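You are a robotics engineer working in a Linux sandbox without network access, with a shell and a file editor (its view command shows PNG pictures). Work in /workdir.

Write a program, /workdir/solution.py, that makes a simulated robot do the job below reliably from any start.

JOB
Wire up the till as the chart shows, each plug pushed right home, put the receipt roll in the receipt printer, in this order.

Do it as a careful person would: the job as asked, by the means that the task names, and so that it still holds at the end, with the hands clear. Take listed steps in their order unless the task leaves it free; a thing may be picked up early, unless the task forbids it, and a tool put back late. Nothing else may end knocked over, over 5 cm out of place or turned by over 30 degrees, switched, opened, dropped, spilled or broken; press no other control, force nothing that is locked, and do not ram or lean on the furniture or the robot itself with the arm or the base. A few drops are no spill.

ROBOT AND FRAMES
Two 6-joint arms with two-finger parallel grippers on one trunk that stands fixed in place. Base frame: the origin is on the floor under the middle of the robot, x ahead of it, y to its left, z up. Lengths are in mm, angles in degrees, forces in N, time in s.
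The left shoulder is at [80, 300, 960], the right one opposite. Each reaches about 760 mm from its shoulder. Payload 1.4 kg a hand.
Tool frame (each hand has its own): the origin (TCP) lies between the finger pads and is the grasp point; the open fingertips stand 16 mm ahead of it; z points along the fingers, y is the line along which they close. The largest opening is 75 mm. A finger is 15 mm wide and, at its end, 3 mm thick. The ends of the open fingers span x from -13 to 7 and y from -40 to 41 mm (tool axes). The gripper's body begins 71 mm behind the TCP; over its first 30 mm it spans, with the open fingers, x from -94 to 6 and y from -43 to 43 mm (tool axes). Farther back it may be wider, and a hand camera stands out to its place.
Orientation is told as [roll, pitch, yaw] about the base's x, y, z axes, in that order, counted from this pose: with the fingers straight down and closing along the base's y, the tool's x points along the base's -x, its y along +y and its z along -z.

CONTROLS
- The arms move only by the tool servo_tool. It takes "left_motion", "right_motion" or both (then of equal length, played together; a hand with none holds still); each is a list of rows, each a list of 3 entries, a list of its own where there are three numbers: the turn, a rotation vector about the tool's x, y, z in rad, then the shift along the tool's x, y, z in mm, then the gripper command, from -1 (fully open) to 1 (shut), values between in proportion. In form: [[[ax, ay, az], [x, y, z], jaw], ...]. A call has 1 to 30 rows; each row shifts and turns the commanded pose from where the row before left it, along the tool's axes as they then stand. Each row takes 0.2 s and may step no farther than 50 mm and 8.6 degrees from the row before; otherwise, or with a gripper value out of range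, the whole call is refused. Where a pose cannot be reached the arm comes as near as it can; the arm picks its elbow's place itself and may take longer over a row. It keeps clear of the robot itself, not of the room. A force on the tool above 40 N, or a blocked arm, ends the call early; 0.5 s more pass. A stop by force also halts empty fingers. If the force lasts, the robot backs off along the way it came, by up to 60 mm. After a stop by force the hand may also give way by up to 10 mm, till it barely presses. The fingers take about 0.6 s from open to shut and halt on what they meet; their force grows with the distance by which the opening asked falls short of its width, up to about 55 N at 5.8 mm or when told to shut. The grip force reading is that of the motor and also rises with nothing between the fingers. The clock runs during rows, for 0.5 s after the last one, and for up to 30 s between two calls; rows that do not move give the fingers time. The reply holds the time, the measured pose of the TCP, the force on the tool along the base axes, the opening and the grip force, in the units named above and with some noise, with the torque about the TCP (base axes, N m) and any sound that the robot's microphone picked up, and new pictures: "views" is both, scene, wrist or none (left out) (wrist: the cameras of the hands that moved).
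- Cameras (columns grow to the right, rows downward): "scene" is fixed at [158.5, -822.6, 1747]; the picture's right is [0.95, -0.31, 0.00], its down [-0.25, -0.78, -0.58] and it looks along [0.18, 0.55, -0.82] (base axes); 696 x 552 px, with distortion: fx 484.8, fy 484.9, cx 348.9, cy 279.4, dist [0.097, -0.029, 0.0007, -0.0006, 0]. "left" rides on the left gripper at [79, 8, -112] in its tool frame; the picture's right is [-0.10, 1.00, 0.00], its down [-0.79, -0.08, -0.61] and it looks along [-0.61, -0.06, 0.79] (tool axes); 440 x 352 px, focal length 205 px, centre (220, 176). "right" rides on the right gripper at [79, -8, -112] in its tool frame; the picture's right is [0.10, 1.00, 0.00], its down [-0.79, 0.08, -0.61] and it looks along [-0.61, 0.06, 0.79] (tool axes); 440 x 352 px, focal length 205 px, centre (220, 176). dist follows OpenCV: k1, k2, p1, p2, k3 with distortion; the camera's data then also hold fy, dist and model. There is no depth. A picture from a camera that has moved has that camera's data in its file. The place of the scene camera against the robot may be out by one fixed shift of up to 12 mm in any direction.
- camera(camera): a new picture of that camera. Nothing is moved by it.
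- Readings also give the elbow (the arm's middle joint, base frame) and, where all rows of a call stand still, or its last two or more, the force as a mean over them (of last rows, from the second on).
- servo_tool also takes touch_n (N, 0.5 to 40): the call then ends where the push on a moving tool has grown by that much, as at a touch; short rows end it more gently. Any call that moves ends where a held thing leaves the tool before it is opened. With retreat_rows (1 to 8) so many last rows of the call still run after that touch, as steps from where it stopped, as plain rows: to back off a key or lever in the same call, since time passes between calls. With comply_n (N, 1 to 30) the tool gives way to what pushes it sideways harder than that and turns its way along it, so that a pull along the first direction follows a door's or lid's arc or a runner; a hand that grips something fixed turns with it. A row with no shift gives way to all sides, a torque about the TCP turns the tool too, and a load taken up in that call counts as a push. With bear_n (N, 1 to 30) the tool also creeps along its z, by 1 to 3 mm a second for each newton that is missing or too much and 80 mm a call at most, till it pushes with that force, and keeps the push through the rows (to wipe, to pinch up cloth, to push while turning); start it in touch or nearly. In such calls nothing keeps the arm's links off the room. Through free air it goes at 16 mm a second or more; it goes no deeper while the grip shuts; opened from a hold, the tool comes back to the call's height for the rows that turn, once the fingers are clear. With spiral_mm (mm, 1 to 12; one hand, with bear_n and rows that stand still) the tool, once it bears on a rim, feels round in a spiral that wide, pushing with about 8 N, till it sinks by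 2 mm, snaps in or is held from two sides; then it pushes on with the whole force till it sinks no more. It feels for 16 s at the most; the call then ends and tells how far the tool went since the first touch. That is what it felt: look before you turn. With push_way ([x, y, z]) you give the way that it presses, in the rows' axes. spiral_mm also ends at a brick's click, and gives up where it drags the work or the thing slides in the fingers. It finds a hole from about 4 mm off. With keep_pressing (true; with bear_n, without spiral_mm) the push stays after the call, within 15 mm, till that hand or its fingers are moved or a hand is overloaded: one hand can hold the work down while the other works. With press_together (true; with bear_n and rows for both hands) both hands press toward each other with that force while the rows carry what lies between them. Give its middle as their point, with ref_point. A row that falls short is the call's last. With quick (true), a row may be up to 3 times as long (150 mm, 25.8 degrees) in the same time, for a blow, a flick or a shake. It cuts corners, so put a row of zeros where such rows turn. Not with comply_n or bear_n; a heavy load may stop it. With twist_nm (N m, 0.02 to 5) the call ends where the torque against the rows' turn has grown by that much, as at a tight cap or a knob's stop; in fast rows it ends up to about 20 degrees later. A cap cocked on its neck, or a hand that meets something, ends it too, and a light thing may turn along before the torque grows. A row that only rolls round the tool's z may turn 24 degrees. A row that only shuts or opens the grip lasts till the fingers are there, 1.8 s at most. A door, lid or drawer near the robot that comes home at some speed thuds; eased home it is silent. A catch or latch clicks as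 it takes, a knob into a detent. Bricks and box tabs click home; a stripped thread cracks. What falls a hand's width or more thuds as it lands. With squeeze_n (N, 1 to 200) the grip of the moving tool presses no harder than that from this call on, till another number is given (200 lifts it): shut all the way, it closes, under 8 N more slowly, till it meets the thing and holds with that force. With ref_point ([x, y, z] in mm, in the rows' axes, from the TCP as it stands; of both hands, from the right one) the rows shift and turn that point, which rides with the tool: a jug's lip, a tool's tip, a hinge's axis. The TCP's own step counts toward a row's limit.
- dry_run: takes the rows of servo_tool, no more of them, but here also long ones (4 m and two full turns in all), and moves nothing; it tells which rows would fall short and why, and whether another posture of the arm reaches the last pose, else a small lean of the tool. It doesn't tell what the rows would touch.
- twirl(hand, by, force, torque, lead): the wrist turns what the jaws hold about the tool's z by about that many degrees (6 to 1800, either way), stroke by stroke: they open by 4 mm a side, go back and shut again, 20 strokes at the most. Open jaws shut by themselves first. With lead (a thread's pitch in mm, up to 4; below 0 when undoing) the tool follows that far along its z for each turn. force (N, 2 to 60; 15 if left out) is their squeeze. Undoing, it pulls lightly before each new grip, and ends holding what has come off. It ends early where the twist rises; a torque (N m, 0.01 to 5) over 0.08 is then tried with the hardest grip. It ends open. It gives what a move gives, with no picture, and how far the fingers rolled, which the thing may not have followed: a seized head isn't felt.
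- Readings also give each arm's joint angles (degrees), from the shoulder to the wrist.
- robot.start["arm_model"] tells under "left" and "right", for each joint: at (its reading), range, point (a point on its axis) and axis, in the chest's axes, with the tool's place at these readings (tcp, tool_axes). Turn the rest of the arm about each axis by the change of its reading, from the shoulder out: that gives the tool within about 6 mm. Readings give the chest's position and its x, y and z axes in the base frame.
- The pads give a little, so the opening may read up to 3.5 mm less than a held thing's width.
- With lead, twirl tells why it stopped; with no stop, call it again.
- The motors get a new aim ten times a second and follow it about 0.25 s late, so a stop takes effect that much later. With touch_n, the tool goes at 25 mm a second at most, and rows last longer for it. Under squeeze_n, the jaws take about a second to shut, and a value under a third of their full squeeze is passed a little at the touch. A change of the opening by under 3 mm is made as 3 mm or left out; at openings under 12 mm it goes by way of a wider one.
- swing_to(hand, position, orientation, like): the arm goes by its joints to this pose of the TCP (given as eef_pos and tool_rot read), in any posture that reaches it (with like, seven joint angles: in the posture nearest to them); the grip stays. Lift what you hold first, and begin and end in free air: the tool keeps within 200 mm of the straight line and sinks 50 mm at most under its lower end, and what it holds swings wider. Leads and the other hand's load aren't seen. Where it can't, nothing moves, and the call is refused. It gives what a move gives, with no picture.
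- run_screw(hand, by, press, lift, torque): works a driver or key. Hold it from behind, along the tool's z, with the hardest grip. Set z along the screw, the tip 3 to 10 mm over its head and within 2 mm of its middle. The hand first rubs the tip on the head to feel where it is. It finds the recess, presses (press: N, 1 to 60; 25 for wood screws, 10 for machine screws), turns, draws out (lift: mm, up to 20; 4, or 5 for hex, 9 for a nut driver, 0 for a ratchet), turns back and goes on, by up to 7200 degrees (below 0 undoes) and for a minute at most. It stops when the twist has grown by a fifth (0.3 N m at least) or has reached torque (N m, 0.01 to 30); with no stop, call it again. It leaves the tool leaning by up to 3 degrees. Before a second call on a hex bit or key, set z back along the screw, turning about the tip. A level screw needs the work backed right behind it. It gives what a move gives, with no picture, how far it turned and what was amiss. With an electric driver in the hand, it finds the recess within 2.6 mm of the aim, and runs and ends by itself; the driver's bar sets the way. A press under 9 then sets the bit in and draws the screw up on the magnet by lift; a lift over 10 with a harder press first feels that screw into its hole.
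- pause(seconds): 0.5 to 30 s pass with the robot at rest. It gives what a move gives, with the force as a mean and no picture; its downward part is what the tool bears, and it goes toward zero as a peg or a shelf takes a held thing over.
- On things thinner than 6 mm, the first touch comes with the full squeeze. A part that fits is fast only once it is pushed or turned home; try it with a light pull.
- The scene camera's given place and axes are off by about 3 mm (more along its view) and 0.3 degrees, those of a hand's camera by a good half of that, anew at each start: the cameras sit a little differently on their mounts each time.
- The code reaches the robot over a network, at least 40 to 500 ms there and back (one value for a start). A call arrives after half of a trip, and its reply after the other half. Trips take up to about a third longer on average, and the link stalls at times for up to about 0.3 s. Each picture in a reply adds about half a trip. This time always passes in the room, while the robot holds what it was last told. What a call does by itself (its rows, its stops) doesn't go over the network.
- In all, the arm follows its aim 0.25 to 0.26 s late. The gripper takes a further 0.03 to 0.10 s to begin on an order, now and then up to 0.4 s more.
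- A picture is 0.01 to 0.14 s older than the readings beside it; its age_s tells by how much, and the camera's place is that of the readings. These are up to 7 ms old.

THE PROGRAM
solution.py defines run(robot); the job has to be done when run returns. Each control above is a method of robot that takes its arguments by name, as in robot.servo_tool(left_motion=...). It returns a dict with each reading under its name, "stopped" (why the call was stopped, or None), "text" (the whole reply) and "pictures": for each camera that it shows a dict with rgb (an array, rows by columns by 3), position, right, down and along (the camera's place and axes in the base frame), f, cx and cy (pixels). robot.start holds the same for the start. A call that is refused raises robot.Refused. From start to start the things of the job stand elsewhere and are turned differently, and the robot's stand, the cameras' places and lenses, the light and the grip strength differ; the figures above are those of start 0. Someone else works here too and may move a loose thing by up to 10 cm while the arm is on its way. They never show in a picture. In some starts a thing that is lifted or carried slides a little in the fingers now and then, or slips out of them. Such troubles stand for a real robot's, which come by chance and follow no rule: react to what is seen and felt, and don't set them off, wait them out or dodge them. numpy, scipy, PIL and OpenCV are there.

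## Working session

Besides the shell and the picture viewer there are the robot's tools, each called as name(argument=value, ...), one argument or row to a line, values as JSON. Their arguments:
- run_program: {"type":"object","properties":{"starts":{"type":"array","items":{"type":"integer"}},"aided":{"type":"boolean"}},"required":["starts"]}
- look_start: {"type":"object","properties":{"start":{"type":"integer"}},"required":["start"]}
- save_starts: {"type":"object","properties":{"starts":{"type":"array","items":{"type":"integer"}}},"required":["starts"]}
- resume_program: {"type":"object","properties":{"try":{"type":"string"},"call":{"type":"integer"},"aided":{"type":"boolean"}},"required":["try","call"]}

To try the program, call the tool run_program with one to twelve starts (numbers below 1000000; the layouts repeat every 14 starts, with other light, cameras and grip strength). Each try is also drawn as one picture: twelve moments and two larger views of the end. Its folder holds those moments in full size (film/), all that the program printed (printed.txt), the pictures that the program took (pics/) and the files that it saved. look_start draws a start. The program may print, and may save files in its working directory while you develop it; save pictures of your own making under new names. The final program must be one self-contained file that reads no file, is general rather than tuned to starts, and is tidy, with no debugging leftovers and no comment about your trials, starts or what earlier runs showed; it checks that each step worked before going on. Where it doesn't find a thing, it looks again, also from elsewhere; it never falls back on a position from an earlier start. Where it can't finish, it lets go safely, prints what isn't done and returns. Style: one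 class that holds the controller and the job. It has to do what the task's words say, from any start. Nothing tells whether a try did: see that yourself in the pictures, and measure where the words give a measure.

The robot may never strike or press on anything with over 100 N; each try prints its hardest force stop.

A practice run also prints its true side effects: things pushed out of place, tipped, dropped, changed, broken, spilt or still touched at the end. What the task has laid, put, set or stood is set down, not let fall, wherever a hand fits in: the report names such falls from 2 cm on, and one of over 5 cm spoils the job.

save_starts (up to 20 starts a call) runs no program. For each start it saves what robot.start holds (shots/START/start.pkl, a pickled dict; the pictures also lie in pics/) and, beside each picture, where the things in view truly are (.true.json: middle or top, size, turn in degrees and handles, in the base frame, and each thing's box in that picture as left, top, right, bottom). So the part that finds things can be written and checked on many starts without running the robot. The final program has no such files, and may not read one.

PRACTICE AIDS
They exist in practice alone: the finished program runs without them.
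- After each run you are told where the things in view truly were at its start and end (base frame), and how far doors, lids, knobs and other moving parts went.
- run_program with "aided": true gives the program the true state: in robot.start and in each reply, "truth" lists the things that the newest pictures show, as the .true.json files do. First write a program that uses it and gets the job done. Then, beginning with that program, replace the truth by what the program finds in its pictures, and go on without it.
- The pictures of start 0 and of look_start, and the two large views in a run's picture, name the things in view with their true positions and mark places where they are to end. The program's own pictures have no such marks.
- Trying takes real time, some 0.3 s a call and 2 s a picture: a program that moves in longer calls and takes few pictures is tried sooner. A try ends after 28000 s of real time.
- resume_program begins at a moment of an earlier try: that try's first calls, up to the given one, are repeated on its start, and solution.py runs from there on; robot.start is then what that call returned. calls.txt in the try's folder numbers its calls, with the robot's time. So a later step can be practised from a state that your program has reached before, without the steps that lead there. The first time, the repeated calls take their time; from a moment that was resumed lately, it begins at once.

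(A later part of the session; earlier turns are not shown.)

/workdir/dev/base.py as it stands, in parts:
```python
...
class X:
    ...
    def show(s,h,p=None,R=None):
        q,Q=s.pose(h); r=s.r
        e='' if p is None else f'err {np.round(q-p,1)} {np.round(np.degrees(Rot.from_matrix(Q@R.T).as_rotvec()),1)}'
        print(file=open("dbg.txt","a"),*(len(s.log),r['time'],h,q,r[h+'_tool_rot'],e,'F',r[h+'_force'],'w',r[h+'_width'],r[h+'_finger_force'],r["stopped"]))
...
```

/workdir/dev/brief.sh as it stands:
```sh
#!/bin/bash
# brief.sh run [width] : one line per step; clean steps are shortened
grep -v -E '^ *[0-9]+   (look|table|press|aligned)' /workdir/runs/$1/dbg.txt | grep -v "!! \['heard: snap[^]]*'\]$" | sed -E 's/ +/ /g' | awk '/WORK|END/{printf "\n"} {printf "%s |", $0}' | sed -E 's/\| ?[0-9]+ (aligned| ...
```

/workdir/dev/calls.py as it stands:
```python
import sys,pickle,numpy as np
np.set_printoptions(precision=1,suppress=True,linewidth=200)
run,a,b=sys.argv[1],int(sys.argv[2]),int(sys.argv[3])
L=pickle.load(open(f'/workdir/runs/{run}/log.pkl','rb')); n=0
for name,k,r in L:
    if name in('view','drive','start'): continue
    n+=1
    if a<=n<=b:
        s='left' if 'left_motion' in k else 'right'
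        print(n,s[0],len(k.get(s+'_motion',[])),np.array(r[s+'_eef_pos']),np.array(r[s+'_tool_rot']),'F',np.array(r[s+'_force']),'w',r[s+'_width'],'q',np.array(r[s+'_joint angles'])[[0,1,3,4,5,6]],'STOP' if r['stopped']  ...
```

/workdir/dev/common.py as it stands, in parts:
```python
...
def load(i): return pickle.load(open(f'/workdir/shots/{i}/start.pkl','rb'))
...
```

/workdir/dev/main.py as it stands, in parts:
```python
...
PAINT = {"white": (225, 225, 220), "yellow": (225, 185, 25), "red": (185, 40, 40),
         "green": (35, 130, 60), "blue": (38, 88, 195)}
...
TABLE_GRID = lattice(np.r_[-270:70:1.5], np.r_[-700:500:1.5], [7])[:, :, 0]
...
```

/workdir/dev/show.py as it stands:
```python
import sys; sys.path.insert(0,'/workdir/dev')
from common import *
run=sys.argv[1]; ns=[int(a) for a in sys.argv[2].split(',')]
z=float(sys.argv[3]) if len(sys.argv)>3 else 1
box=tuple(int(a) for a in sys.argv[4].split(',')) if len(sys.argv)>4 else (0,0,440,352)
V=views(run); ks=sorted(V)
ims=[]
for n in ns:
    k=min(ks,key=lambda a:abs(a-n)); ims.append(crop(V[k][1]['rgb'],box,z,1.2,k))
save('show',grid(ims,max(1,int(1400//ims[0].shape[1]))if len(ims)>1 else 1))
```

```bash
cd /workdir; ls runs/021_start142 | head -20; ls runs/021_start142/film; python dev/calls.py 021_start142 170 212 | cut -c1-220 | head -60
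```

```text
calls.txt
dbg.txt
film
film.png
log.pkl
pics
printed.txt
solution.py
state_207.pkl
state_257.pkl
state_279.pkl
state_301.pkl
state_323.pkl
state_345.pkl
state_367.pkl
state_389.pkl
state_411.pkl
state_433.pkl
state_455.pkl
state_477.pkl
00_0s.png
01_55s.png
02_139s.png
03_234s.png
04_377s.png
05_742s.png
06_917s.png
07_1263s.png
08_1560s.png
09_1924s.png
10_2633s.png
11_2804s.png
170 r 23 [ 337.4 -197.4  903. ] [1.8 0.7 2. ] F [-6.7 -2.1 -1. ] w 3.7 q [ 17.   16.8 103.1  60.3  88.1  15. ] 
171 r 1 [ 337.5 -197.4  903. ] [1.8 0.7 1.9] F [-6.4 -1.6 -1.8] w 3.7 q [ 17.   16.8 103.1  60.3  88.1  15. ] 
172 r 25 [ 358.9 -221.8  822. ] [ -2.8 -49.7  97.7] F [-3.   1.4  2.1] w 37.8 q [  -3.8   23.8  121.1   44.4   40.8 -104.5] 
173 r 1 [ 358.9 -221.8  822. ] [ -2.8 -49.7  97.8] F [-1.7  1.7  1.6] w 37.8 q [  -3.8   23.8  121.1   44.4   40.8 -104.5] 
174 r 6 [ 355.  -200.7  783.4] [ -2.3 -49.8  96.3] F [ 0.9 -1.4  3.3] w 37.8 q [  0.2  28.  126.4  29.4  40.3 -96.8] 
175 r 11 [ 356.7 -200.7  775.9] [ -2.9 -50.1  96.7] F [1.4 0.2 2.2] w 37.8 q [  0.   29.7 126.4  27.6  39.9 -97.1] 
176 r 1 [ 356.6 -200.7  775.8] [ -2.8 -50.1  96.7] F [1.3 0.1 2.8] w 37.8 q [  0.   29.7 126.4  27.6  39.9 -97.1] 
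177 r 11 [ 356.1 -201.   759. ] [ -2.8 -50.2  96.8] F [0.2 1.  5.9] w 37.6 q [ -0.2  32.9 126.7  24.3  39.9 -97.4] 
178 r 6 [ 356.7 -201.3  758.9] [ -3.1 -50.4  96.9] F [ 1.9 -1.3  5.2] w 15.2 q [ -0.3  32.9 126.8  24.1  39.7 -97.5] 
179 r 30 [ 413.8 -334.  1137.2] [ -0.8 -67.5   9.8] F [-2.8  1.6 -6.3] w 15.0 q [-14.2 -23.3 111.1  26.5  68.7  -9.6] 
180 r 8 [ 412.  -452.  1140.8] [ -0.6 -68.9  21.4] F [-2.6  5.3 -6.1] w 15.0 q [-42.2  -4.4  92.9  41.8  33.7 -35.5] 
181 r 12 [ 412.1 -452.1 1141.2] [ -0.8 -69.   21.7] F [-2.1  5.1 -4.9] w 15.0 q [-42.3  -4.4  92.8  41.9  33.7 -35.6] 
182 r 30 [ 408.4 -165.9  848.2] [ -0.6 -48.7  23.2] F [-4.8 -1.9  0.8] w 15.0 q [ 20.7   6.1 144.1 -18.9  88.7  -1.6] 
183 r 1 [ 408.6 -165.9  848.3] [ -0.6 -48.7  23.1] F [-4.6 -3.1  1.3] w 15.0 q [ 20.7   6.1 144.1 -18.9  88.7  -1.6] 
184 r 10 [ 413.6 -162.6  793.1] [ -0.5 -48.1   2.8] F [ 0.4 -0.2  3.7] w 15.0 q [ 27.4  20.6 143.  -28.8 108.6  17.1] 
185 r 1 [ 413.5 -162.6  793. ] [ -0.5 -48.1   2.8] F [ 0.3 -0.1  3.4] w 15.0 q [ 27.4  20.6 143.1 -28.9 108.6  17.1] 
186 r 11 [ 444.4 -161.6  788.5] [ -0.2 -48.3   2.7] F [-4.2 -2.2  2.3] w 15.0 q [ 24.9  25.6 136.6 -28.2 106.6  15.2] 
187 r 1 [ 444.5 -161.6  788.5] [ -0.2 -48.3   2.7] F [-5.1 -0.5  1.9] w 15.0 q [ 24.9  25.6 136.6 -28.2 106.6  15.2] 
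188 r 11 [ 452.5 -162.7  791.1] [ -0.1 -48.3   2.4] F [-5.  -0.9  2.4] w 15.0 q [ 24.2  25.9 134.8 -26.8 106.2  14.9] 
189 r 1 [ 452.6 -162.7  791.1] [ -0.1 -48.3   2.4] F [-5.7 -1.5  2. ] w 15.0 q [ 24.2  25.9 134.8 -26.8 106.2  14.9] 
190 r 13 [ 459.1 -163.   790.4] [ -0.1 -47.9   2.3] F [-7.9 -1.   0.3] w 15.0 q [ 23.6  26.9 133.  -25.8 105.8  14.7] 
191 r 10 [ 461.7 -162.5  790.3] [ -0.3 -47.8   2.5] F [-6.3 -0.9  1.6] w 15.0 q [ 23.5  27.3 132.2 -25.3 105.8  14.5] 
192 r 12 [ 465.4 -162.7  790.3] [ -0.3 -48.    2.4] F [-6.3 -0.3  1.7] w 15.0 q [ 23.3  27.8 131.5 -25.2 105.7  14.4] 
193 r 16 [ 466.8 -162.6  789.6] [ -0.6 -47.9   2.8] F [-12.7  -2.1   6.7] w 15.0 q [ 23.3  28.1 131.1 -25.  105.7  14.1] 
194 r 18 [ 470.6 -162.5  789.9] [ -0.5 -48.1   2.6] F [-8.6 -1.3  4.8] w 15.0 q [ 23.   28.6 130.3 -25.1 105.6  14. ] 
195 r 6 [ 475.7 -160.5  793.7] [  0.2 -49.3   2.1] F [-3.4 -2.3  0.7] w 29.0 q [ 23.   28.6 130.1 -26.  105.6  14. ] 
196 r 9 [ 451.1 -162.2  842.9] [ -0.4 -47.7   2.5] F [ 0.5 -2.1 -3.6] w 29.0 q [ 24.3  15.8 131.7 -13.  106.3  15.1] 
197 r 1 [ 451.2 -162.1  843.1] [ -0.3 -47.7   2.5] F [-0.2 -1.3 -4.1] w 29.0 q [ 24.3  15.8 131.7 -12.9 106.3  15.1] 
198 r 15 [ 343.3 -409.9  901.5] [ 1.6 -0.5  1. ] F [-6.4  3.1 -1. ] w 2.0 q [-19.3  18.3 101.3  60.6  88.3 -20.3] 
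199 r 1 [ 343.4 -409.9  901.6] [ 1.6 -0.5  1. ] F [-6.8  2.5 -1.7] w 2.0 q [-19.3  18.3 101.2  60.6  88.3 -20.3] 
200 r 23 [ 291.5 -375.9  820.7] [ -1.8 -40.9 -89.6] F [-0.4 -1.2  2.8] w 38.1 q [ -0.1   7.5 139.4  35.  130.9  90.9] 
201 r 1 [ 291.4 -375.9  820.6] [ -1.8 -40.9 -89.6] F [ 0.2 -0.2  2.3] w 38.1 q [ -0.1   7.5 139.4  35.  130.9  90.9] 
202 r 7 [ 293.7 -397.2  780.9] [ -0.9 -41.  -89.9] F [0.9 2.2 3.2] w 38.1 q [ -5.2  14.9 143.8  18.  130.9  83.8] 
203 r 11 [ 293.6 -397.   771.4] [ -1.1 -41.  -90.1] F [0.8 0.5 2.7] w 38.1 q [ -5.1  17.3 143.9  16.  131.   84.4] 
204 r 1 [ 293.7 -397.   771.4] [ -1.1 -41.  -90.1] F [0.4 0.7 2.2] w 38.1 q [ -5.1  17.3 143.9  15.9 130.9  84.4] 
205 r 11 [ 291.7 -398.9  754.8] [ -1.4 -41.3 -89.8] F [1.3 2.6 6.6] w 38.1 q [ -5.4  21.2 144.8  10.9 131.2  83.8] 
206 r 6 [ 291.7 -400.9  754.9] [ -1.  -41.9 -90.7] F [1.9 1.4 5.1] w 15.4 q [ -5.5  21.5 144.8  10.7 131.8  84.5] 
207 r 27 [ 317.5 -398.4  756.7] [  7.2 -41.  -96.7] F [-1.   0.1 -0.4] w 20.9 q [ -5.   21.5 144.    6.4 130.8  86. ] STOP
208 r 8 [ 345.5 -403.6  777. ] [  0.5 -41.3 -91.3] F [1.5 0.4 3.2] w 15.0 q [ -5.4  23.4 131.9  20.4 131.2  84.2] 
209 r 8 [ 347.1 -401.3  776.3] [  0.6 -41.4 -91.5] F [-0.1  0.5  4.3] w 15.0 q [ -4.8  23.8 131.5  21.  131.3  85. ] 
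210 r 6 [ 345.4 -400.5  756.8] [ -0.1 -42.  -90.7] F [-0.7  1.   7.4] w 15.0 q [ -4.4  27.8 132.2  16.8 131.9  85.1] 
211 r 6 [ 345.8 -401.1  757.6] [  0.  -42.1 -90.8] F [ 0.3  0.1 -1. ] w 28.8 q [ -4.4  27.7 132.2  16.8 132.   85.1] 
212 r 9 [ 348.5 -382.4  811.6] [  0.  -41.9 -90.4] F [ 0.3 -0.2 -4.1] w 28.8 q [ -0.8  18.4 128.2  33.  131.9  89.5] 
```

```bash
cd /workdir; awk '$1>=165 && $1<=215' runs/021_start142/dbg.txt | cut -c1-330 | head -50; python dev/show.py 021_start142 171,173,199,201,204
```

```text
 165   picked w 15.20 prior [6.2 -0.0 -13.5 0.0 -26.7 -0.0]
 171   look r marks 2 [-156.0 -197.1 164.7 0.2 0.4 0.6] corr [0.6 1.2 0.3]
 171   table r(-139 -194 7 / 107)1.0 g(-185 -102 5 / 91)1.0 b(-102 -167 7 / 99)0.9? r(-16 -517 7 / -77)0.8 g(-179 -452 5 / -89)0.5? b(-57 -514 6 / -82)0.5? roll (-45 326 30 / -1)
 171 WORK cash drawer : r red (-139 -194 7 / 107) (t48.5 l0 k-12 r22 s-7 u0)
 173   look r marks 4 [-136.5 -223.0 78.7 -0.1 -48.1 95.3] corr [1.4 -0.6 -1.2]
 176   look r marks 3 [-138.6 -201.6 32.3 -0.0 -48.5 93.9] corr [0.2 0.1 -0.4]
 178   picked w 15.20 prior [10.8 -0.0 -9.2 0.0 1.6 0.0]
 178 LAY (-135 -411 7 / -90) [400, 0, -20, 20]
 185   look r marks 3 [-79.8 -162.2 52.7 -0.2 -48.2 0.5] corr [-0.2 -0.8 -0.6] held 0.85 [10.7 0.4 -8.9 -0.1 1.1 -0.2]
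 187   look r marks 2 [-49.7 -159.7 48.0 0.2 -48.3 0.5] corr [-0.6 1.3 -0.2] held 0.83 [10.6 0.4 -8.9 -0.1 1.1 -0.2]
 189   look r marks 2 [-42.0 -160.8 50.6 0.3 -48.2 0.3] corr [-0.3 0.0 -0.0] held 0.85 [10.6 0.4 -8.9 -0.1 1.1 -0.2]
 190   aligned [3.3 -0.5 1.0]
 191   press 8 [5.8 0.0 0.8]
 192   press 15 [9.6 -0.2 0.9]
 193   press 21 [10.9 -0.0 0.2]
 194 !! ['heard: snap']
 194   press 25 [14.8 0.0 0.6]
 197   look r marks 7 [-43.9 -162.1 102.2 -0.2 -47.5 0.5] corr [-0.6 -1.0 -0.5]
 197   out cash drawer 0.55 0.94
 197 HOME cash drawer
 199   look r marks 1 [-151.1 -408.6 163.5 0.2 0.2 -0.5] corr [0.5 0.0 0.4]
 199   table r(-199 -405 7 / -92)1.0 g(-180 -451 6 / -88)1.0 b(-58 -513 6 / -83)R-111.0 g(-185 -102 5 / 91)0.9? b(-101 -176 5 / 98)R-180.7 roll (-45 326 30 / -1)
 199 WORK till DRAWER : r red (-199 -405 7 / -92) (t43 l0 k0 r22 s-3 u0)
 201   look r marks 0 [-199.8 -376.8 83.2 -0.5 -42.6 -91.2] corr [-0.1 -0.0 -0.1]
 204   look r marks 0 [-197.5 -397.6 33.8 0.0 -42.6 -91.7] corr [0.1 0.0 -0.0]
 206   picked w 15.40 prior [6.9 -0.0 -9.5 -0.0 -3.4 0.0]
 207 !! ['heard: thud', 'stopped in row 1 (right hand): the force on the tool passed its limit at 40 N (the readings are from after the stop); the commanded pose is now the measured one']
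 207 SETBACK till DRAWER : the arm was stopped (stopped in row 1 (right hand): the force on the tool passed its limit at 40 N (the readings are from after the stop); the commanded pose is now the measured one) [26.0, 20.9]
 208 !! ['heard: thud, thud']
 214   look r marks 1 [-159.6 -407.1 165.2 0.3 0.1 -0.0] corr [0.0 -0.3 0.1]
 214   table r(-143 -411 7 / -88)1.0 b(-59 -512 6 / -82)R-121.0 g(-185 -102 5 / 91)0.8? b(-100 -174 5 / 97)R-190.7 roll (-45 326 30 / -1)
 214 WORK till DRAWER : r red (-143 -411 7 / -88) (t43 l0 k0 r22 s-3 u0)
```

View /workdir/pics/show.png

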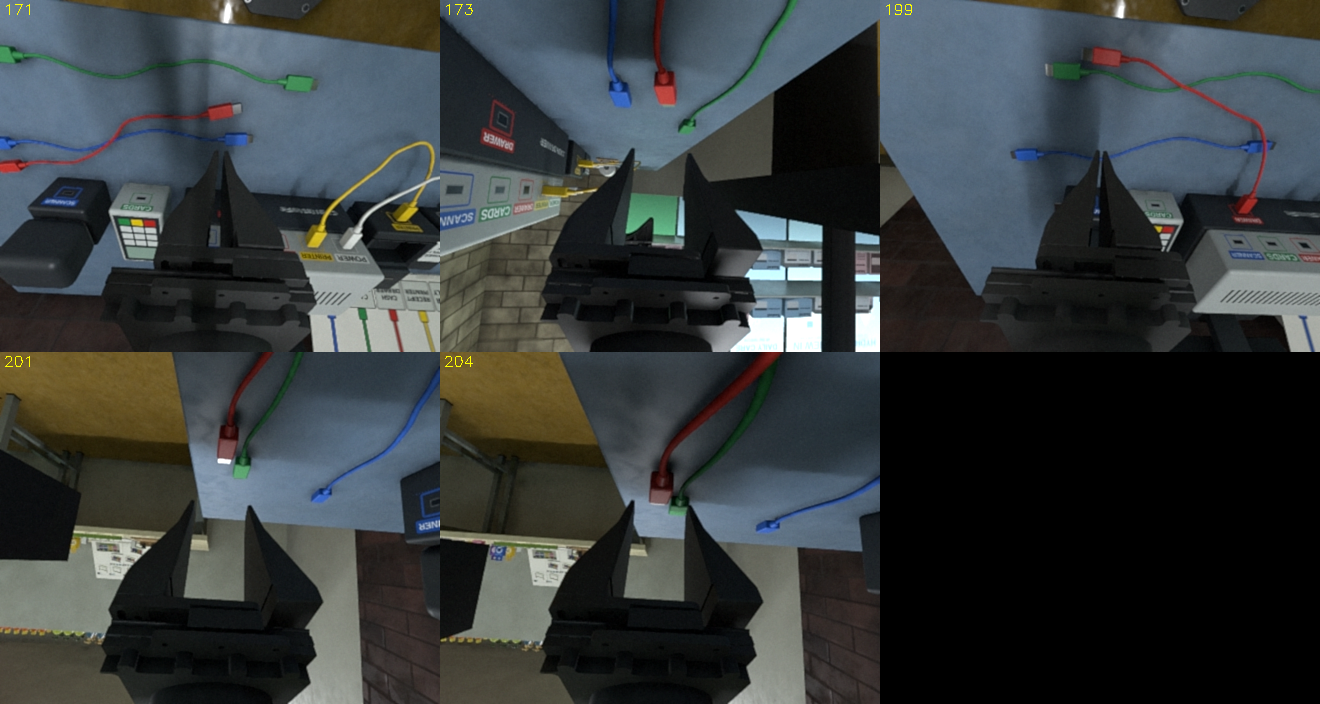

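```bash
cd /workdir; grep -n "robot's body" runs/021_start145/dbg.txt | head -3 | cut -c1-600; grep -l "dry_run" dev/*.py; cat dev/meet.py | head -40; for r in runs/017_* runs/020_* runs/021_*; do echo $r; grep -E "LAY|WORK" $r/dbg.txt | grep -A1 LAY | grep -v '^--' | cut -c6-100 | paste - - | awk '{print "   ",$0}' | sed 's/\[.*\]//; s/(t.*//' ; done | head -150
```

```text
68: 105 !! ["left hand out of reach, approached as far as the arm can: row 6 (row 6: the arm would meet the robot's body; short by 7.0 mm and 1.0 degrees)"]
155: 249 !! ["left hand out of reach, approached as far as the arm can: row 10 (row 10: the arm would meet the robot's body; short by 4.0 mm and 0.0 degrees)"]
163: 255 !! ["left hand out of reach, approached as far as the arm can: row 11 (row 11: the arm would meet the robot's body; short by 23.0 mm and 0.0 degrees)"]
import sys,glob; sys.path.insert(0,'/workdir/dev')
from main import *
from common import loadrun
def chain(arm,q):
    tool,_,p=linkage(arm,q); c=np.vstack([p[1:5],carry(tool,[(-43,0,-100)])])
    return np.vstack([np.linspace(a,b,8) for a,b in zip(c,c[1:])])
for run in sorted(glob.glob('runs/01[679]*')):
    L=loadrun(run[5:]); j=TillJob(SimpleNamespace(start=L[0][2])); n=0; D=[]
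    for nm,k,r in L:
        if nm in('view','drive','start'): continue
        n+=1
        if nm=='camera': continue
        a,b=(chain(arm,np.array(r[arm.name+'_joint angles'])[JOINTS]) for arm in j.arms)
        d=np.linalg.norm(a[:,None]-b,axis=2); D.append((round(d.min()),n,np.unravel_index(d.argmin(),d.shape),'meet' in r['text']))
    print(run[5:],[(d,n,int(i[0]),int(i[1]),m) for d,n,i,m in sorted(D)[:2]])
print(linkage(j.arms[0],j.arms[0].zero)[2], j.arms[0].zero)
runs/017_start101
    LAY (-135 -121 7 / -90) 0	WORK till PRINTER : r yellow (-141 -65 7 / -54)R13 
    LAY (-135 381 7 / 90) 0	WORK till PRINTER : l yellow (-98 362 7 / 45) 
    LAY (-110 -424 7 / -90) 45	WORK till DRAWER : r red (-162 -430 8 / -97) 
    LAY (-135 -556 6 / -90) 20	WORK till CARDS : r green (-155 -556 6 / -77) 
    LAY (-135 -666 6 / -90) 0	WORK till SCANNER : r blue (-135 -659 6 / -79) 
runs/017_start104
    LAY (-175 -99 7 / -90) 45	WORK till PRINTER : l yellow (-192 -120 6 / -94) 
    LAY (-175 6 6 / -90) 0	WORK till POWER : l white (-180 7 6 / -75)R14 
    LAY (-110 -424 7 / -90) 20	WORK till DRAWER : r red (-71 -413 7 / -56) 
    LAY (-135 -556 6 / -90) 20	WORK till CARDS : r green (-149 -554 6 / -74) 
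    LAY (-135 -666 6 / -90) 0	WORK till SCANNER : r blue (-142 -659 6 / -68) 
runs/017_start105
    LAY (-135 -71 7 / -90) 0	WORK till PRINTER : r yellow (-140 -72 6 / -51) 
    LAY (-175 6 6 / -90) 0	WORK till POWER : l white (-196 11 6 / -81) 
    LAY (-110 -424 7 / -90) 20	WORK till DRAWER : r red (-106 -399 6 / -55) 
    LAY (-135 -556 6 / -90) 0	WORK till CARDS : r green (-155 -552 5 / -75) 
    LAY (-135 -666 6 / -90) 0	WORK till SCANNER : r blue (-142 -673 6 / -76) 
runs/017_start106
    LAY (-135 381 7 / 90) 0	WORK till PRINTER : l yellow (-130 400 6 / 73) 
    LAY (-175 6 6 / -90) 20	WORK till POWER : l white (-217 10 6 / -92) 
    LAY (-135 -411 7 / -90) 45	WORK till DRAWER : r red (-147 -138 8 / -163) 
    LAY (-155 -400 7 / -90) 20	WORK till DRAWER : r red (-156 -386 7 / -58) 
    LAY (-135 -556 6 / -90) 20	WORK till CARDS : r green (-168 -566 6 / -91) 
    LAY (-135 -666 6 / -90) 0	WORK till SCANNER : r blue (-143 -658 6 / -69)R-10 
runs/017_start108
    LAY (-175 -99 7 / -90) 0	WORK till PRINTER : r yellow (-199 -63 7 / -70)R14 
    LAY (-175 -99 7 / -90) 0	WORK till PRINTER : r yellow (-191 -88 7 / -70) 
    LAY (-175 6 6 / -90) 20	WORK till POWER : l white (-184 6 7 / -78) 
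    LAY (-175 -389 7 / -90) 20	WORK till DRAWER : r red (-199 -398 7 / -83) 
    LAY (-135 -556 6 / -90) 20	WORK till CARDS : r green (-155 -558 6 / -75) 
    LAY (-135 -666 6 / -90) 0	WORK till SCANNER : r blue (-139 -669 6 / -77) 
runs/017_start109
    LAY (-135 -121 7 / -90) 0	WORK till PRINTER : r yellow (-65 -149 7 / -59)R14 
    LAY (-175 6 6 / -90) 20	WORK till POWER : l white (-186 -15 7 / -88)R14 
    LAY (-135 -411 7 / -90) 45	WORK till DRAWER : r red (-185 -400 8 / -87)R-14 
    LAY (-135 -556 6 / -90) 20	WORK till CARDS : r green (-148 -554 6 / -72) 
    LAY (-135 -666 6 / -90) 0	WORK till SCANNER : r blue (-151 -662 6 / -68) 
runs/017_start110
    LAY (-175 -99 7 / -90) 0	WORK till PRINTER : l yellow (-165 -78 7 / -62) 
runs/017_start111
    LAY (-110 394 7 / 90) 0	WORK till PRINTER : l yellow (-103 391 6 / 61) 
    LAY (-175 6 6 / -90) 0	WORK till POWER : l white (-172 5 6 / -73) 
    LAY (-110 -424 7 / -90) 20	WORK till DRAWER : r red (-124 -404 7 / -58) 
    LAY (-110 -570 6 / -90) 20	WORK till CARDS : r green (-121 -563 6 / -66) 
    LAY (-135 -666 6 / -90) 0	WORK till SCANNER : r blue (-154 -637 6 / -63) 
runs/020_start101
    LAY (-135 -121 7 / -90) 	WORK cash drawer : l red (-47 -198 6 / 88) 
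    LAY (-155 80 7 / 90) 	
runs/020_start104
    LAY (-175 -99 7 / -90) 	WORK cash drawer : r red (-88 -155 6 / 94) 
    LAY (-175 69 7 / 90) 	
runs/020_start108
    LAY (-155 -60 7 / -90) 	WORK cash drawer : r red (-57 -191 6 / 100) 
    LAY (-135 91 7 / 90) 	
runs/020_start109
    LAY (-135 -121 7 / -90) 	WORK cash drawer : r red (-72 -440 7 / -94) 
    LAY (-135 91 7 / 90) 	
runs/020_start110
    LAY (-175 -99 7 / -90) 	WORK cash drawer : r red (-138 -433 7 / -93) 
    LAY (-135 -411 7 / -90) 	
runs/020_start112
    LAY (-135 91 7 / 90) 	
runs/020_start113
    LAY (-135 -21 7 / -90) 	WORK cash drawer : r red (-77 -129 6 / 79) 
    LAY (-135 91 7 / 90) 	
runs/020_start114
    LAY (-135 -121 7 / -90) 	WORK cash drawer : r red (-15 -517 6 / -86) 
    LAY (-110 104 7 / 90) 	
runs/021_start140
    LAY (-175 259 7 / 90) 	WORK till PRINTER : l yellow (-210 299 7 / 73) 
    LAY (-175 6 6 / -90) 	WORK till POWER : l white (-185 14 6 / -74) 
    LAY (-135 -411 7 / -90) 	WORK till DRAWER : r red (-123 -418 7 / -70) 
    LAY (-135 -556 6 / -90) 	WORK till CARDS : r green (-146 -557 6 / -73) 
    LAY (-155 -655 6 / -90) 	WORK till SCANNER : r blue (-161 -654 6 / -73) 
runs/021_start141
    LAY (-135 -21 7 / -90) 	WORK till PRINTER : r yellow (-134 -97 7 / -54) 
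    LAY (-175 6 6 / -90) 	WORK till POWER : l white (-179 15 6 / -70)R14 
    LAY (-135 -411 7 / -90) 	WORK till DRAWER : r red (-133 -422 7 / -74) 
    LAY (-135 -556 6 / -90) 	WORK till CARDS : r green (-147 -549 6 / -71) 
    LAY (-135 -666 6 / -90) 	WORK till SCANNER : r blue (-133 -633 6 / -53) 
runs/021_start142
    LAY (-135 -121 7 / -90) 	WORK till PRINTER : r yellow (-150 -108 7 / -68) 
    LAY (-175 6 6 / -90) 	WORK till POWER : l white (-179 11 6 / -72)R13 
    LAY (-135 -411 7 / -90) 	WORK till DRAWER : r red (-199 -405 7 / -92) 
    LAY (-135 -666 6 / -90) 	WORK till SCANNER : r blue (-144 -673 6 / -78) 
runs/021_start143
    LAY (-135 -121 7 / -90) 	WORK till PRINTER : r yellow (-145 -135 7 / -83) 
    LAY (-175 6 6 / -90) 	WORK till POWER : l white (-189 44 7 / -65)R-14 
    LAY (-110 -424 7 / -90) 	WORK till DRAWER : r red (-113 -425 7 / -76) 
    LAY (-135 -556 6 / -90) 	WORK till CARDS : r green (-151 -557 6 / -72) 
    LAY (-135 -666 6 / -90) 	WORK till SCANNER : r blue (-134 -657 6 / -75) 
runs/021_start144
    LAY (-155 370 7 / 90) 	WORK till PRINTER : l yellow (-126 363 7 / 78) 
    LAY (-175 6 6 / -90) 	WORK till POWER : l white (-214 19 6 / -85) 
    LAY (-155 -400 7 / -90) 	WORK till DRAWER : r red (-145 -418 7 / -77) 
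    LAY (-135 -556 6 / -90) 	WORK till CARDS : r green (-140 -554 6 / -70)R-14 
    LAY (-135 -666 6 / -90) 	WORK till SCANNER : r blue (-142 -667 6 / -72) 
runs/021_start145
    LAY (-155 370 7 / 90) 	WORK till PRINTER : l yellow (-134 403 6 / 80) 
    LAY (-175 6 6 / -90) 	WORK power supply : l white (-163 230 6 / 1) 
    LAY (-135 -411 7 / -90) 	WORK till DRAWER : r red (-156 -422 7 / -82) 
    LAY (-135 -556 6 / -90) 	WORK till CARDS : r green (-143 -556 6 / -72) 
    LAY (-135 -666 6 / -90) 	WORK till SCANNER : r blue (-143 -670 6 / -73) 
runs/021_start152
    LAY (-175 -99 7 / -90) 	WORK till PRINTER : l yellow (-158 -114 7 / -71) 
    LAY (-175 6 6 / -90) 	WORK till POWER : l white (-195 -0 6 / -86) 
    LAY (-135 -411 7 / -90) 	WORK till DRAWER : r red (-116 -419 7 / -67) 
    LAY (-135 -556 6 / -90) 	WORK till CARDS : r green (-149 -553 6 / -72) 
    LAY (-135 -666 6 / -90) 	WORK scanner : r blue (-77 -411 6 / 6) 
    LAY (-135 -666 6 / -90) 	WORK till SCANNER : r blue (-148 -665 6 / -73) 
runs/021_start153
    LAY (-135 -71 7 / -90) 	WORK till PRINTER : l yellow (-157 -103 7 / -119) 
    LAY (-175 6 6 / -90) 	WORK till POWER : l white (-199 14 6 / -81) 
    LAY (-110 -424 7 / -90) 	WORK till DRAWER : r red (-99 -428 7 / -64) 
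    LAY (-110 -570 6 / -90) 	WORK till CARDS : r green (-116 -562 6 / -62) 
    LAY (-135 -666 6 / -90) 	WORK till SCANNER : r blue (-142 -668 6 / -72) 
```

```bash
cd /workdir; cat dev/odd.sh; for s in 144 145; do echo == $s; dev/odd.sh 021_start$s 230 70; done
```

```text
#!/bin/bash
# odd.sh run [width] [lines]: only the steps that were not clean
/workdir/dev/brief.sh $1 ${2:-190} | sed -E 's/LAY \(([^)]*)\) \[[^]]*\]/LAY \1/' | grep -v -E 'w1[0-9.]+ +([0-9]+ LAY [^A-Z]*)?HOME( [0-9]+ SHIFT [^A-Z]*)?( \|)? *$' | grep -v -E '^$|BAY ok [0-9.]+ \|$' | head -${3:-30}
== 144
 21 SHIFT (-123 414 7/86) 0 |
 21 printer : l yellow (-23 414 6/86) (t20 l0 k0 r22 s0 u0) w15.0 36 SHIFT None None 36 SHIFT (-112 428 7/92) 0 |
 36 printer : l yellow (-137 428 7/122) (t35 l0 k-20 r22 s0 u0) w15.1 |
 77 PRINTER : l yellow (-126 363 7/78)  w15.1 M M HOME |
 155 POWER : l white (-214 19 6/-85)  w12.0 M HOME |
 248 card reader : r green (-184 -408 6/-89)R10 (t20 l10 k0 r22 s0 u4.5) w15.6 |
 293 CARDS : r green (-140 -554 6/-70)R-14 (t20 l-10 k0 r22 s0 u4.5) w15.7 308 SHIFT (-143 -552 5/-89) 0 |
 308 CARDS : r green (-143 -552 5/-89)R10 (t20 l10 k0 r22 s0 u4.5) w15.7 |
 323 CARDS : r green (-144 -550 6/-88)R11 (t43 l9 k0 r12 s1 u4.5) w15.5 M M M M M M 426 SB did not go into the CARDS socket |
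 432 CARDS : r green (-187 -521 6/-76)  434 SB lies tipped |
 434 CARDS : r green (-186 -525 8/-76)R35 (t43 l19 k12 r12 s-7 u0) 444 SB the fingers missed |
 448 CARDS : r green (-16 -305 40/0) (t43 l0 k-12 r22 s-3 u0) 454 !! ['stopped in row 8 (right hand): the force on the tool passed its limit at 40 N (the readings are from after the stop); the commanded pose is now the measured on
 462 CARDS : r green (-179 -525 6/-70) (t43 l0 k0 r22 s-7 u0) 464 SB lies tipped |
 579 END 1787.90 real 1104 cpu 116 {'printer': 1, 'CARDS': 8, 'green': 1} |
== 145
 21 printer : l yellow (-56 17 6/-82)  w15.0 30 LAY -155 370 7/90 M HOME 62 SHIFT (-134 403 7/80) 0 |
 62 PRINTER : l yellow (-134 403 6/80) (t20 l0 k0 r22 s0 u0) w15.1 |
 75 PRINTER : l yellow (-132 403 6/81) (t43 l0 k0 r22 s-7 u0) w15.1 92 SB a pose is out of reach 99 !! ['stopped in row 7 (left hand): the force on the tool passed its limit at 40 N (the readings are from after the stop); the comm
 144 power supply : r white (-183 281 6/91) (t43 l0 k-12 r22 s-3 u0) w11.9 154 LAY -175 6 6/-90 M M M M M M 240 SB did not go into the power supply socket |
 248 power supply : l white (-163 230 6/1)  249 !! ["left : row 10 (row 10: the arm would meet the robot's body; short by 4.0 mm and 0.0 degrees)"] 250 SB the arm was stopped (out of reach) |
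 250 power supply : l white (-69 232 15/-0)  254 SB is not where it was |
 254 power supply : l white (-163 230 6/1) (t43 l0 k-12 r22 s-3 u0) 255 !! ["left : row 11 (row 11: the arm would meet the robot's body; short by 23.0 mm and 0.0 degrees)"] 256 SB the arm was stopped (out of reach) |
 256 power supply : l white (-163 230 6/1) (t43 l0 k0 r12 s-7 u0) 257 !! ["left : row 6 (row 6: the arm would meet the robot's body; short by 23.0 mm and 0.0 degrees)"] 258 SB the arm was stopped (out of reach) |
 258 power supply : l white (-163 230 6/1) (t43 l0 k12 r22 s-3 u0) 259 !! ["left : row 5 (row 5: the arm would meet the robot's body; short by 4.0 mm and 0.0 degrees)"] 260 SB the arm was stopped (out of reach) |
 260 power supply : l white (-163 230 6/1)  261 !! ["left : row 6 (row 6: the arm would meet the robot's body; short by 22.0 mm and 0.0 degrees)"] 262 SB the arm was stopped (out of reach) |
 262 power supply : l white (-163 230 6/1) (t35 l0 k0 r22 s-3 u0) 263 !! ["left : row 5 (row 5: the arm would meet the robot's body; short by 5.0 mm and 0.0 degrees)"] 264 SB the arm was stopped (out of reach) |
 264 power supply : l white (-163 230 6/1) (t48.5 l0 k0 r22 s-7 u0) 265 !! ["left : row 6 (row 6: the arm would meet the robot's body; short by 18.0 mm and 1.0 degrees)"] 266 SB the arm was stopped (out of reach) |
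 266 power supply : l white (-163 230 6/1)  267 !! ["left : row 4 (row 4: the arm would meet the robot's body; short by 22.0 mm and 0.0 degrees)"] 268 SB the arm was stopped (out of reach) |
 268 power supply : l white (-163 230 6/1) (t43 l0 k0 r22 s1 u0) 269 !! ["left : row 4 (row 4: the arm would meet the robot's body; short by 23.0 mm and 0.0 degrees)"] 270 SB the arm was stopped (out of reach) |
 270 power supply : l white (-163 230 6/1) (t43 l0 k0 r12 s-7 u0) 271 !! ["left : row 4 (row 4: the arm would meet the robot's body; short by 22.0 mm and 0.0 degrees)"] 272 SB the arm was stopped (out of reach) |
 272 power supply : l white (-163 230 6/1) (t48.5 l0 k0 r22 s-3 u0) 273 !! ["left : row 4 (row 4: the arm would meet the robot's body; short by 16.0 mm and 0.0 degrees)"] 274 SB the arm was stopped (out of reach) |
 274 power supply : l white (-163 230 6/1)  275 !! ["left : row 4 (row 4: the arm would meet the robot's body; short by 22.0 mm and 0.0 degrees)"] 276 SB the arm was stopped (out of reach) |
 276 POWER : l white (-163 230 6/1)  277 !! ["left : row 4 (row 4: the arm would meet the robot's body; short by 21.0 mm and 0.0 degrees)"] 278 SB the arm was stopped (out of reach) |
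 278 POWER : l white (-163 230 6/1)  279 !! ["left : row 4 (row 4: the arm would meet the robot's body; short by 22.0 mm and 0.0 degrees)"] 280 SB the arm was stopped (out of reach) |
 280 POWER : l white (-163 230 6/1)  281 !! ["left : row 4 (row 4: the arm would meet the robot's body; short by 23.0 mm and 0.0 degrees)"] 282 SB the arm was stopped (out of reach) |
 282 POWER : l white (-163 230 6/1) (t43 l0 k0 r22 s-7 u0) 283 !! ["left : row 3 (row 3: the arm would meet the robot's body; short by 4.0 mm and 0.0 degrees)"] 284 SB the arm was stopped (out of reach) |
 284 POWER : l white (-163 230 6/1)  285 !! ["left : row 4 (row 4: the arm would meet the robot's body; short by 22.0 mm and 0.0 degrees)"] 286 SB the arm was stopped (out of reach) |
 286 POWER : l white (-163 230 6/1) (t43 l0 k0 r22 s-7 u0) 287 !! ["left : row 3 (row 3: the arm would meet the robot's body; short by 4.0 mm and 0.0 degrees)"] 288 SB the arm was stopped (out of reach) |
 288 POWER : l white (-163 230 6/1) (t43 l0 k0 r22 s-7 u0) 289 !! ["left : row 4 (row 4: the arm would meet the robot's body; short by 22.0 mm and 0.0 degrees)"] 290 SB the arm was stopped (out of reach) |
 290 POWER : l white (-163 230 6/1) (t43 l0 k0 r12 s-3 u0) 291 !! ["left : row 4 (row 4: the arm would meet the robot's body; short by 23.0 mm and 0.0 degrees)"] 292 SB the arm was stopped (out of reach) |
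 292 POWER : l white (-163 230 6/1) (t43 l0 k0 r22 s-7 u0) 293 !! ["left : row 3 (row 3: the arm would meet the robot's body; short by 4.0 mm and 0.0 degrees)"] 294 SB the arm was stopped (out of reach) |
 294 POWER : l white (-163 230 6/1) (t43 l0 k0 r22 s1 u0) 295 !! ["left : row 4 (row 4: the arm would meet the robot's body; short by 23.0 mm and 0.0 degrees)"] 296 SB the arm was stopped (out of reach) |
 296 POWER : l white (-163 230 6/1) (t43 l0 k0 r22 s1 u0) 297 !! ["left : row 4 (row 4: the arm would meet the robot's body; short by 22.0 mm and 0.0 degrees)"] 298 SB the arm was stopped (out of reach) |
 298 POWER : l white (-163 230 6/1) (t43 l0 k-12 r22 s-3 u0) 299 !! ["left : row 5 (row 5: the arm would meet the robot's body; short by 22.0 mm and 0.0 degrees)"] 300 SB the arm was stopped (out of reach) |
 300 POWER : l white (-163 230 6/1) (t48.5 l0 k0 r12 s-3 u0) 301 !! ["left : row 5 (row 5: the arm would meet the robot's body; short by 17.0 mm and 0.0 degrees)"] 302 SB the arm was stopped (out of reach) |
 302 POWER : l white (-163 230 6/1)  303 !! ["left : row 4 (row 4: the arm would meet the robot's body; short by 22.0 mm and 0.0 degrees)"] 304 SB the arm was stopped (out of reach) |
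 479 END 1207.20 real 811 cpu 82 {'PRINTER': 2, 'power supply': 15, 'POWER': 15} |
```

```bash
cd /workdir; awk '$1>=288 && $1<=335' runs/021_start144/dbg.txt | cut -c1-260 | head -40; python dev/show.py 021_start144 293,295,308,310,323,325
```

```text
 288 !! ['heard: snap']
 288   press 21 [10.3 0.5 0.9]
 291   look r marks 6 [-35.1 -302.7 105.2 0.7 -42.2 -0.3] corr [0.4 2.2 -0.7]
 291   out card reader -0.42 1.00
 291 HOME card reader
 293   look r marks 5 [-203.8 -556.4 166.8 0.5 -20.1 -0.1] corr [0.7 1.5 0.1]
 293   table g(-140 -554 6 / -70)R-141.0 b(-115 -435 5 / -91)1.0 b(-106 -88 5 / 88)0.9? roll (-47 325 29 / 3)
 293 SHIFT (-140 -554 6 / -100) 0
 293 WORK till CARDS : r green (-140 -554 6 / -70)R-14 (t20 l-10 k0 r22 s0 u4.5)
 295   look r marks 0 [-148.8 -530.7 94.4 -10.7 -19.4 -66.3] corr [0.0 0.1 -0.2]
 299   look r marks 0 [-138.0 -553.3 44.5 -10.4 -19.5 -66.5] corr [-0.1 -0.0 -0.2]
 302   picked w 15.70 prior [8.8 -0.0 -16.9 0.0 -26.9 -0.0]
 308   look r marks 2 [-158.1 -554.2 167.9 -0.2 -0.3 -0.8] corr [-0.5 -0.6 0.1]
 308   table g(-143 -552 5 / -89)R101.0 b(-116 -434 5 / -91)1.0 b(-106 -88 5 / 88)0.8? roll (-47 325 29 / 3)
 308 SHIFT (-143 -552 5 / -89) 0
 308 WORK till CARDS : r green (-143 -552 5 / -89)R10 (t20 l10 k0 r22 s0 u4.5)
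 310   look r marks 0 [-145.7 -525.6 91.9 10.3 -19.7 -92.7] corr [-0.0 0.2 -0.1]
 314   look r marks 0 [-143.4 -552.2 45.7 10.7 -19.6 -92.7] corr [-0.1 -0.0 -0.2]
 317   picked w 15.70 prior [9.2 -0.0 -15.4 -0.0 -27.2 0.0]
 323   look r marks 3 [-160.0 -552.0 167.6 -0.0 -0.4 -0.7] corr [-0.2 -0.1 0.1]
 323   table g(-144 -550 6 / -88)R111.0 b(-116 -435 5 / -91)1.0 b(-106 -88 5 / 88)0.7? roll (-47 325 29 / 3)
 323 WORK till CARDS : r green (-144 -550 6 / -88)R11 (t43 l9 k0 r12 s1 u4.5)
 325   look r marks 0 [-146.0 -527.0 87.6 11.7 -42.4 -95.7] corr [-0.0 0.1 -0.1]
 328   look r marks 0 [-143.6 -548.8 45.2 12.4 -42.5 -96.4] corr [-0.2 0.1 -0.2]
 330   picked w 15.50 prior [4.5 -0.0 -17.5 0.0 -4.1 -0.0]
 332   look r marks 6 [-69.2 -151.2 96.5 -0.1 -42.1 -0.1] corr [0.3 -0.5 0.1] held 0.86 [4.3 -0.6 -16.5 -0.1 -2.9 -0.2]
 334   look r marks 7 [-39.9 -148.7 118.2 0.4 -44.4 0.2] corr [-0.3 1.7 0.2] held 0.82 [4.3 -0.6 -16.5 -0.1 -2.9 -0.2]
```

View /workdir/pics/show.png

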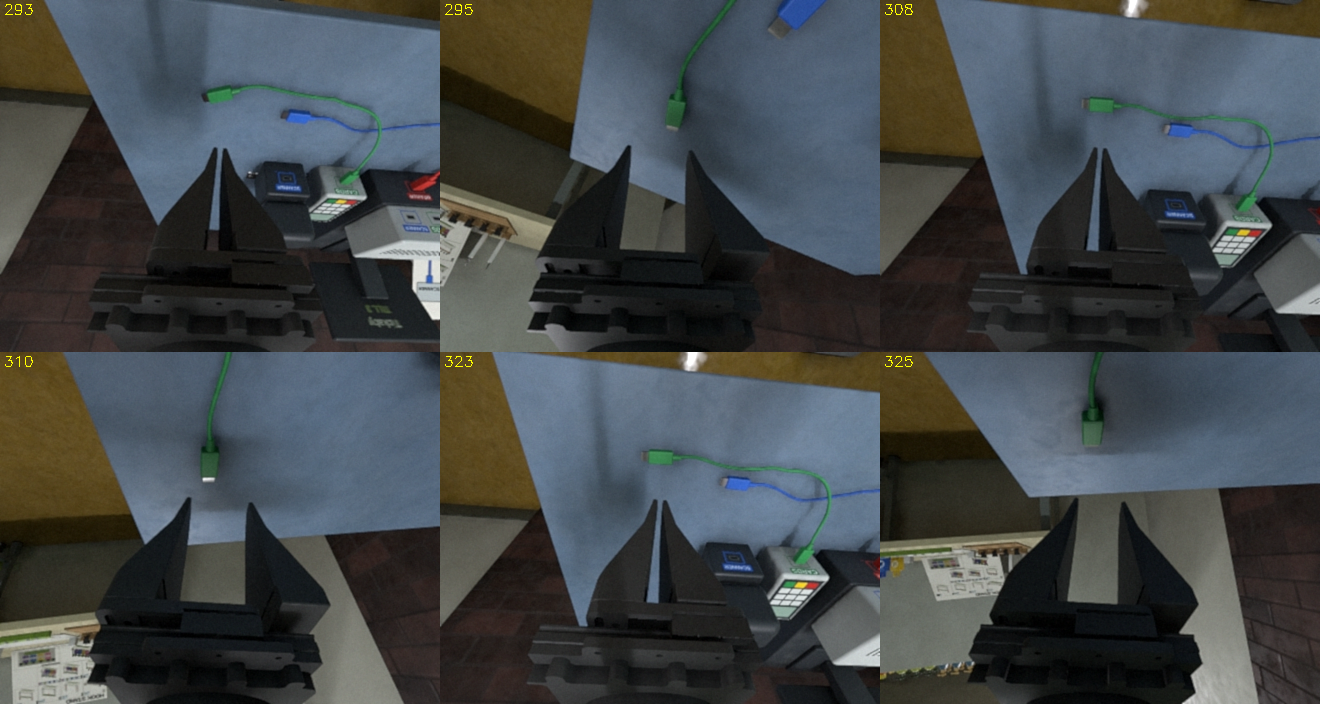

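```bash
cd /workdir; cat dev/main.py dev/common.py | head -70; cat > dev/litter.py <<'E'
import sys,pickle; sys.path.insert(0,'/workdir/dev')
from main import *
import __main__; 
ims=[]
for a in sys.argv[1:]:
    s=pickle.load(open('runs/%s/state_%s.pkl'%tuple(a.split(':')),'rb'))
    im=np.zeros(TABLE_GRID.shape[:2]+(3,))
    for c,p in s['litter'].items(): im=np.maximum(im,p[...,None]*np.array(PAINT[c]))
    ims.append(im[::-1,::-1])
cv2.imwrite('pics/show.png',cv2.resize(np.vstack(ims)[...,::-1].astype(np.uint8),None,fx=1.5,fy=1.5))
E
python dev/litter.py 021_start144:426 021_start142:207 021_start145:240
```

```text
"""Wire up the till as its chart shows, then put the receipt roll in the printer.

Lengths are in mm. Poses are 4 x 4 matrices, given in the till's frame unless named otherwise:
its origin is on the table under the till's POWER socket, x points into the devices, y to the
left and z up. A plug's own x points along its nose, from the middle of its body.
"""
from collections import Counter, namedtuple
from contextlib import suppress
from itertools import islice, product
from types import SimpleNamespace

import cv2
import numpy as np
from scipy.linalg import block_diag
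from scipy.spatial.transform import Rotation
from scipy.special import ndtr

# ---------------------------------------------------------------- what the things are like

TABLE_HEIGHT = 740.0
LIGHT, DARK = (170, 175, 175), (42, 43, 47)
PAINT = {"white": (225, 225, 220), "yellow": (225, 185, 25), "red": (185, 40, 40),
         "green": (35, 130, 60), "blue": (38, 88, 195)}
HOLE = {"white": (5.5, 5.5), "yellow": (12.8, 8.8), "red": (12.8, 8.8), "green": (13, 5.4), "blue": (13, 5.4)}

# The chart joins the two sockets of each colour. Name: colour, place, shade of the face.
SOCKETS = {
    "till POWER": ("white", np.array([0, -0.4, 103]), LIGHT),
    "till PRINTER": ("yellow", np.array([0, -50.2, 103]), LIGHT),
    "till DRAWER": ("red", np.array([0, -100, 103]), LIGHT),
    "till CARDS": ("green", np.array([0, -149.8, 103]), LIGHT),
    "till SCANNER": ("blue", np.array([0, -199.6, 103]), LIGHT),
    "power supply": ("white", np.array([0, 235, 30]), DARK),
    "receipt printer": ("yellow", np.array([0, 130, 40]), DARK),
    "cash drawer": ("red", np.array([0, -160, 40]), DARK),
    "card reader": ("green", np.array([0, -305, 40]), LIGHT),
    "scanner": ("blue", np.array([0, -415, 40]), DARK),
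}

# Outer boxes of the bolted-down devices: low corner, high corner, shade.
DEVICES = {
    "power supply": ((0, 200, 0), (110, 270, 58), DARK),
    "receipt printer": ((0, 72, 0), (160, 188, 74), DARK),
    "cash drawer": ((0, -240, 0), (330, 40, 80), DARK),
    "till": ((0, -235, 80), (135, 35, 146), LIGHT),
    "card reader": ((0, -342, 0), (125, -266, 68), LIGHT),
    "scanner": ((0, -458, 0), (90, -372, 80), DARK),
    "scanner's head": ((15, -458, 80), (90, -372, 150), DARK),
}
# The screen and the chart, the power supply's switch, the wall, and the table less a skin that fingertips may touch.
BACKGROUND = [((200, -240, 0), (500, 500, 450)), ((5, 270, 15), (40, 303, 45)),
              ((-300, 490, -740), (500, 900, 900)), ((-240, -900, -99), (500, 490, -5))]

# A plug's body: length, width, height and edge radius; then the length of its nose.
PLUG = {"white": (32, 13, 13, 2.0, 9), "yellow": (32, 16, 14, 2.0, 12), "red": (32, 16, 14, 2.0, 12),
        "green": (31, 17, 11, 1.5, 8.5), "blue": (31, 17, 11, 1.5, 8.5)}
SLEEVE, LEAD_LENGTH = 11.0, 300.0
ROLL_RADIUS, ROLL_WIDTH = 23.5, 57.0
BAY = np.array([54.0, 130.3, 63.5])  # the middle of a roll that lies in the printer

# ---------------------------------------------------------------- what the hand is like

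# Corners of a finger in the tool frame, with y counted outward from its inner face.
FINGER = np.array([(7.5, 0, 14.5), (0, 0, 16.3), (-17, 0, 1), (-45, 0, -40), (-58, 0, -70), (14, 0, -70),
                   (7.5, 3, 14.5), (0, 3, 16.3), (14, 22, -70), (14, 22, -55), (-58, 22, -70)], float)
PAD = np.array([2.0, 0.0, 8.0])  # the middle of the patch with which the fingertips hold a plug
GRIPPER_ROW = 236  # a hand camera's picture shows only the gripper from this row on
FULL_OPENING, WRIST_RADIUS = 75.0, 68.0
ARMS_APART = 140.0  # the least distance between the middle lines of the two arms
```

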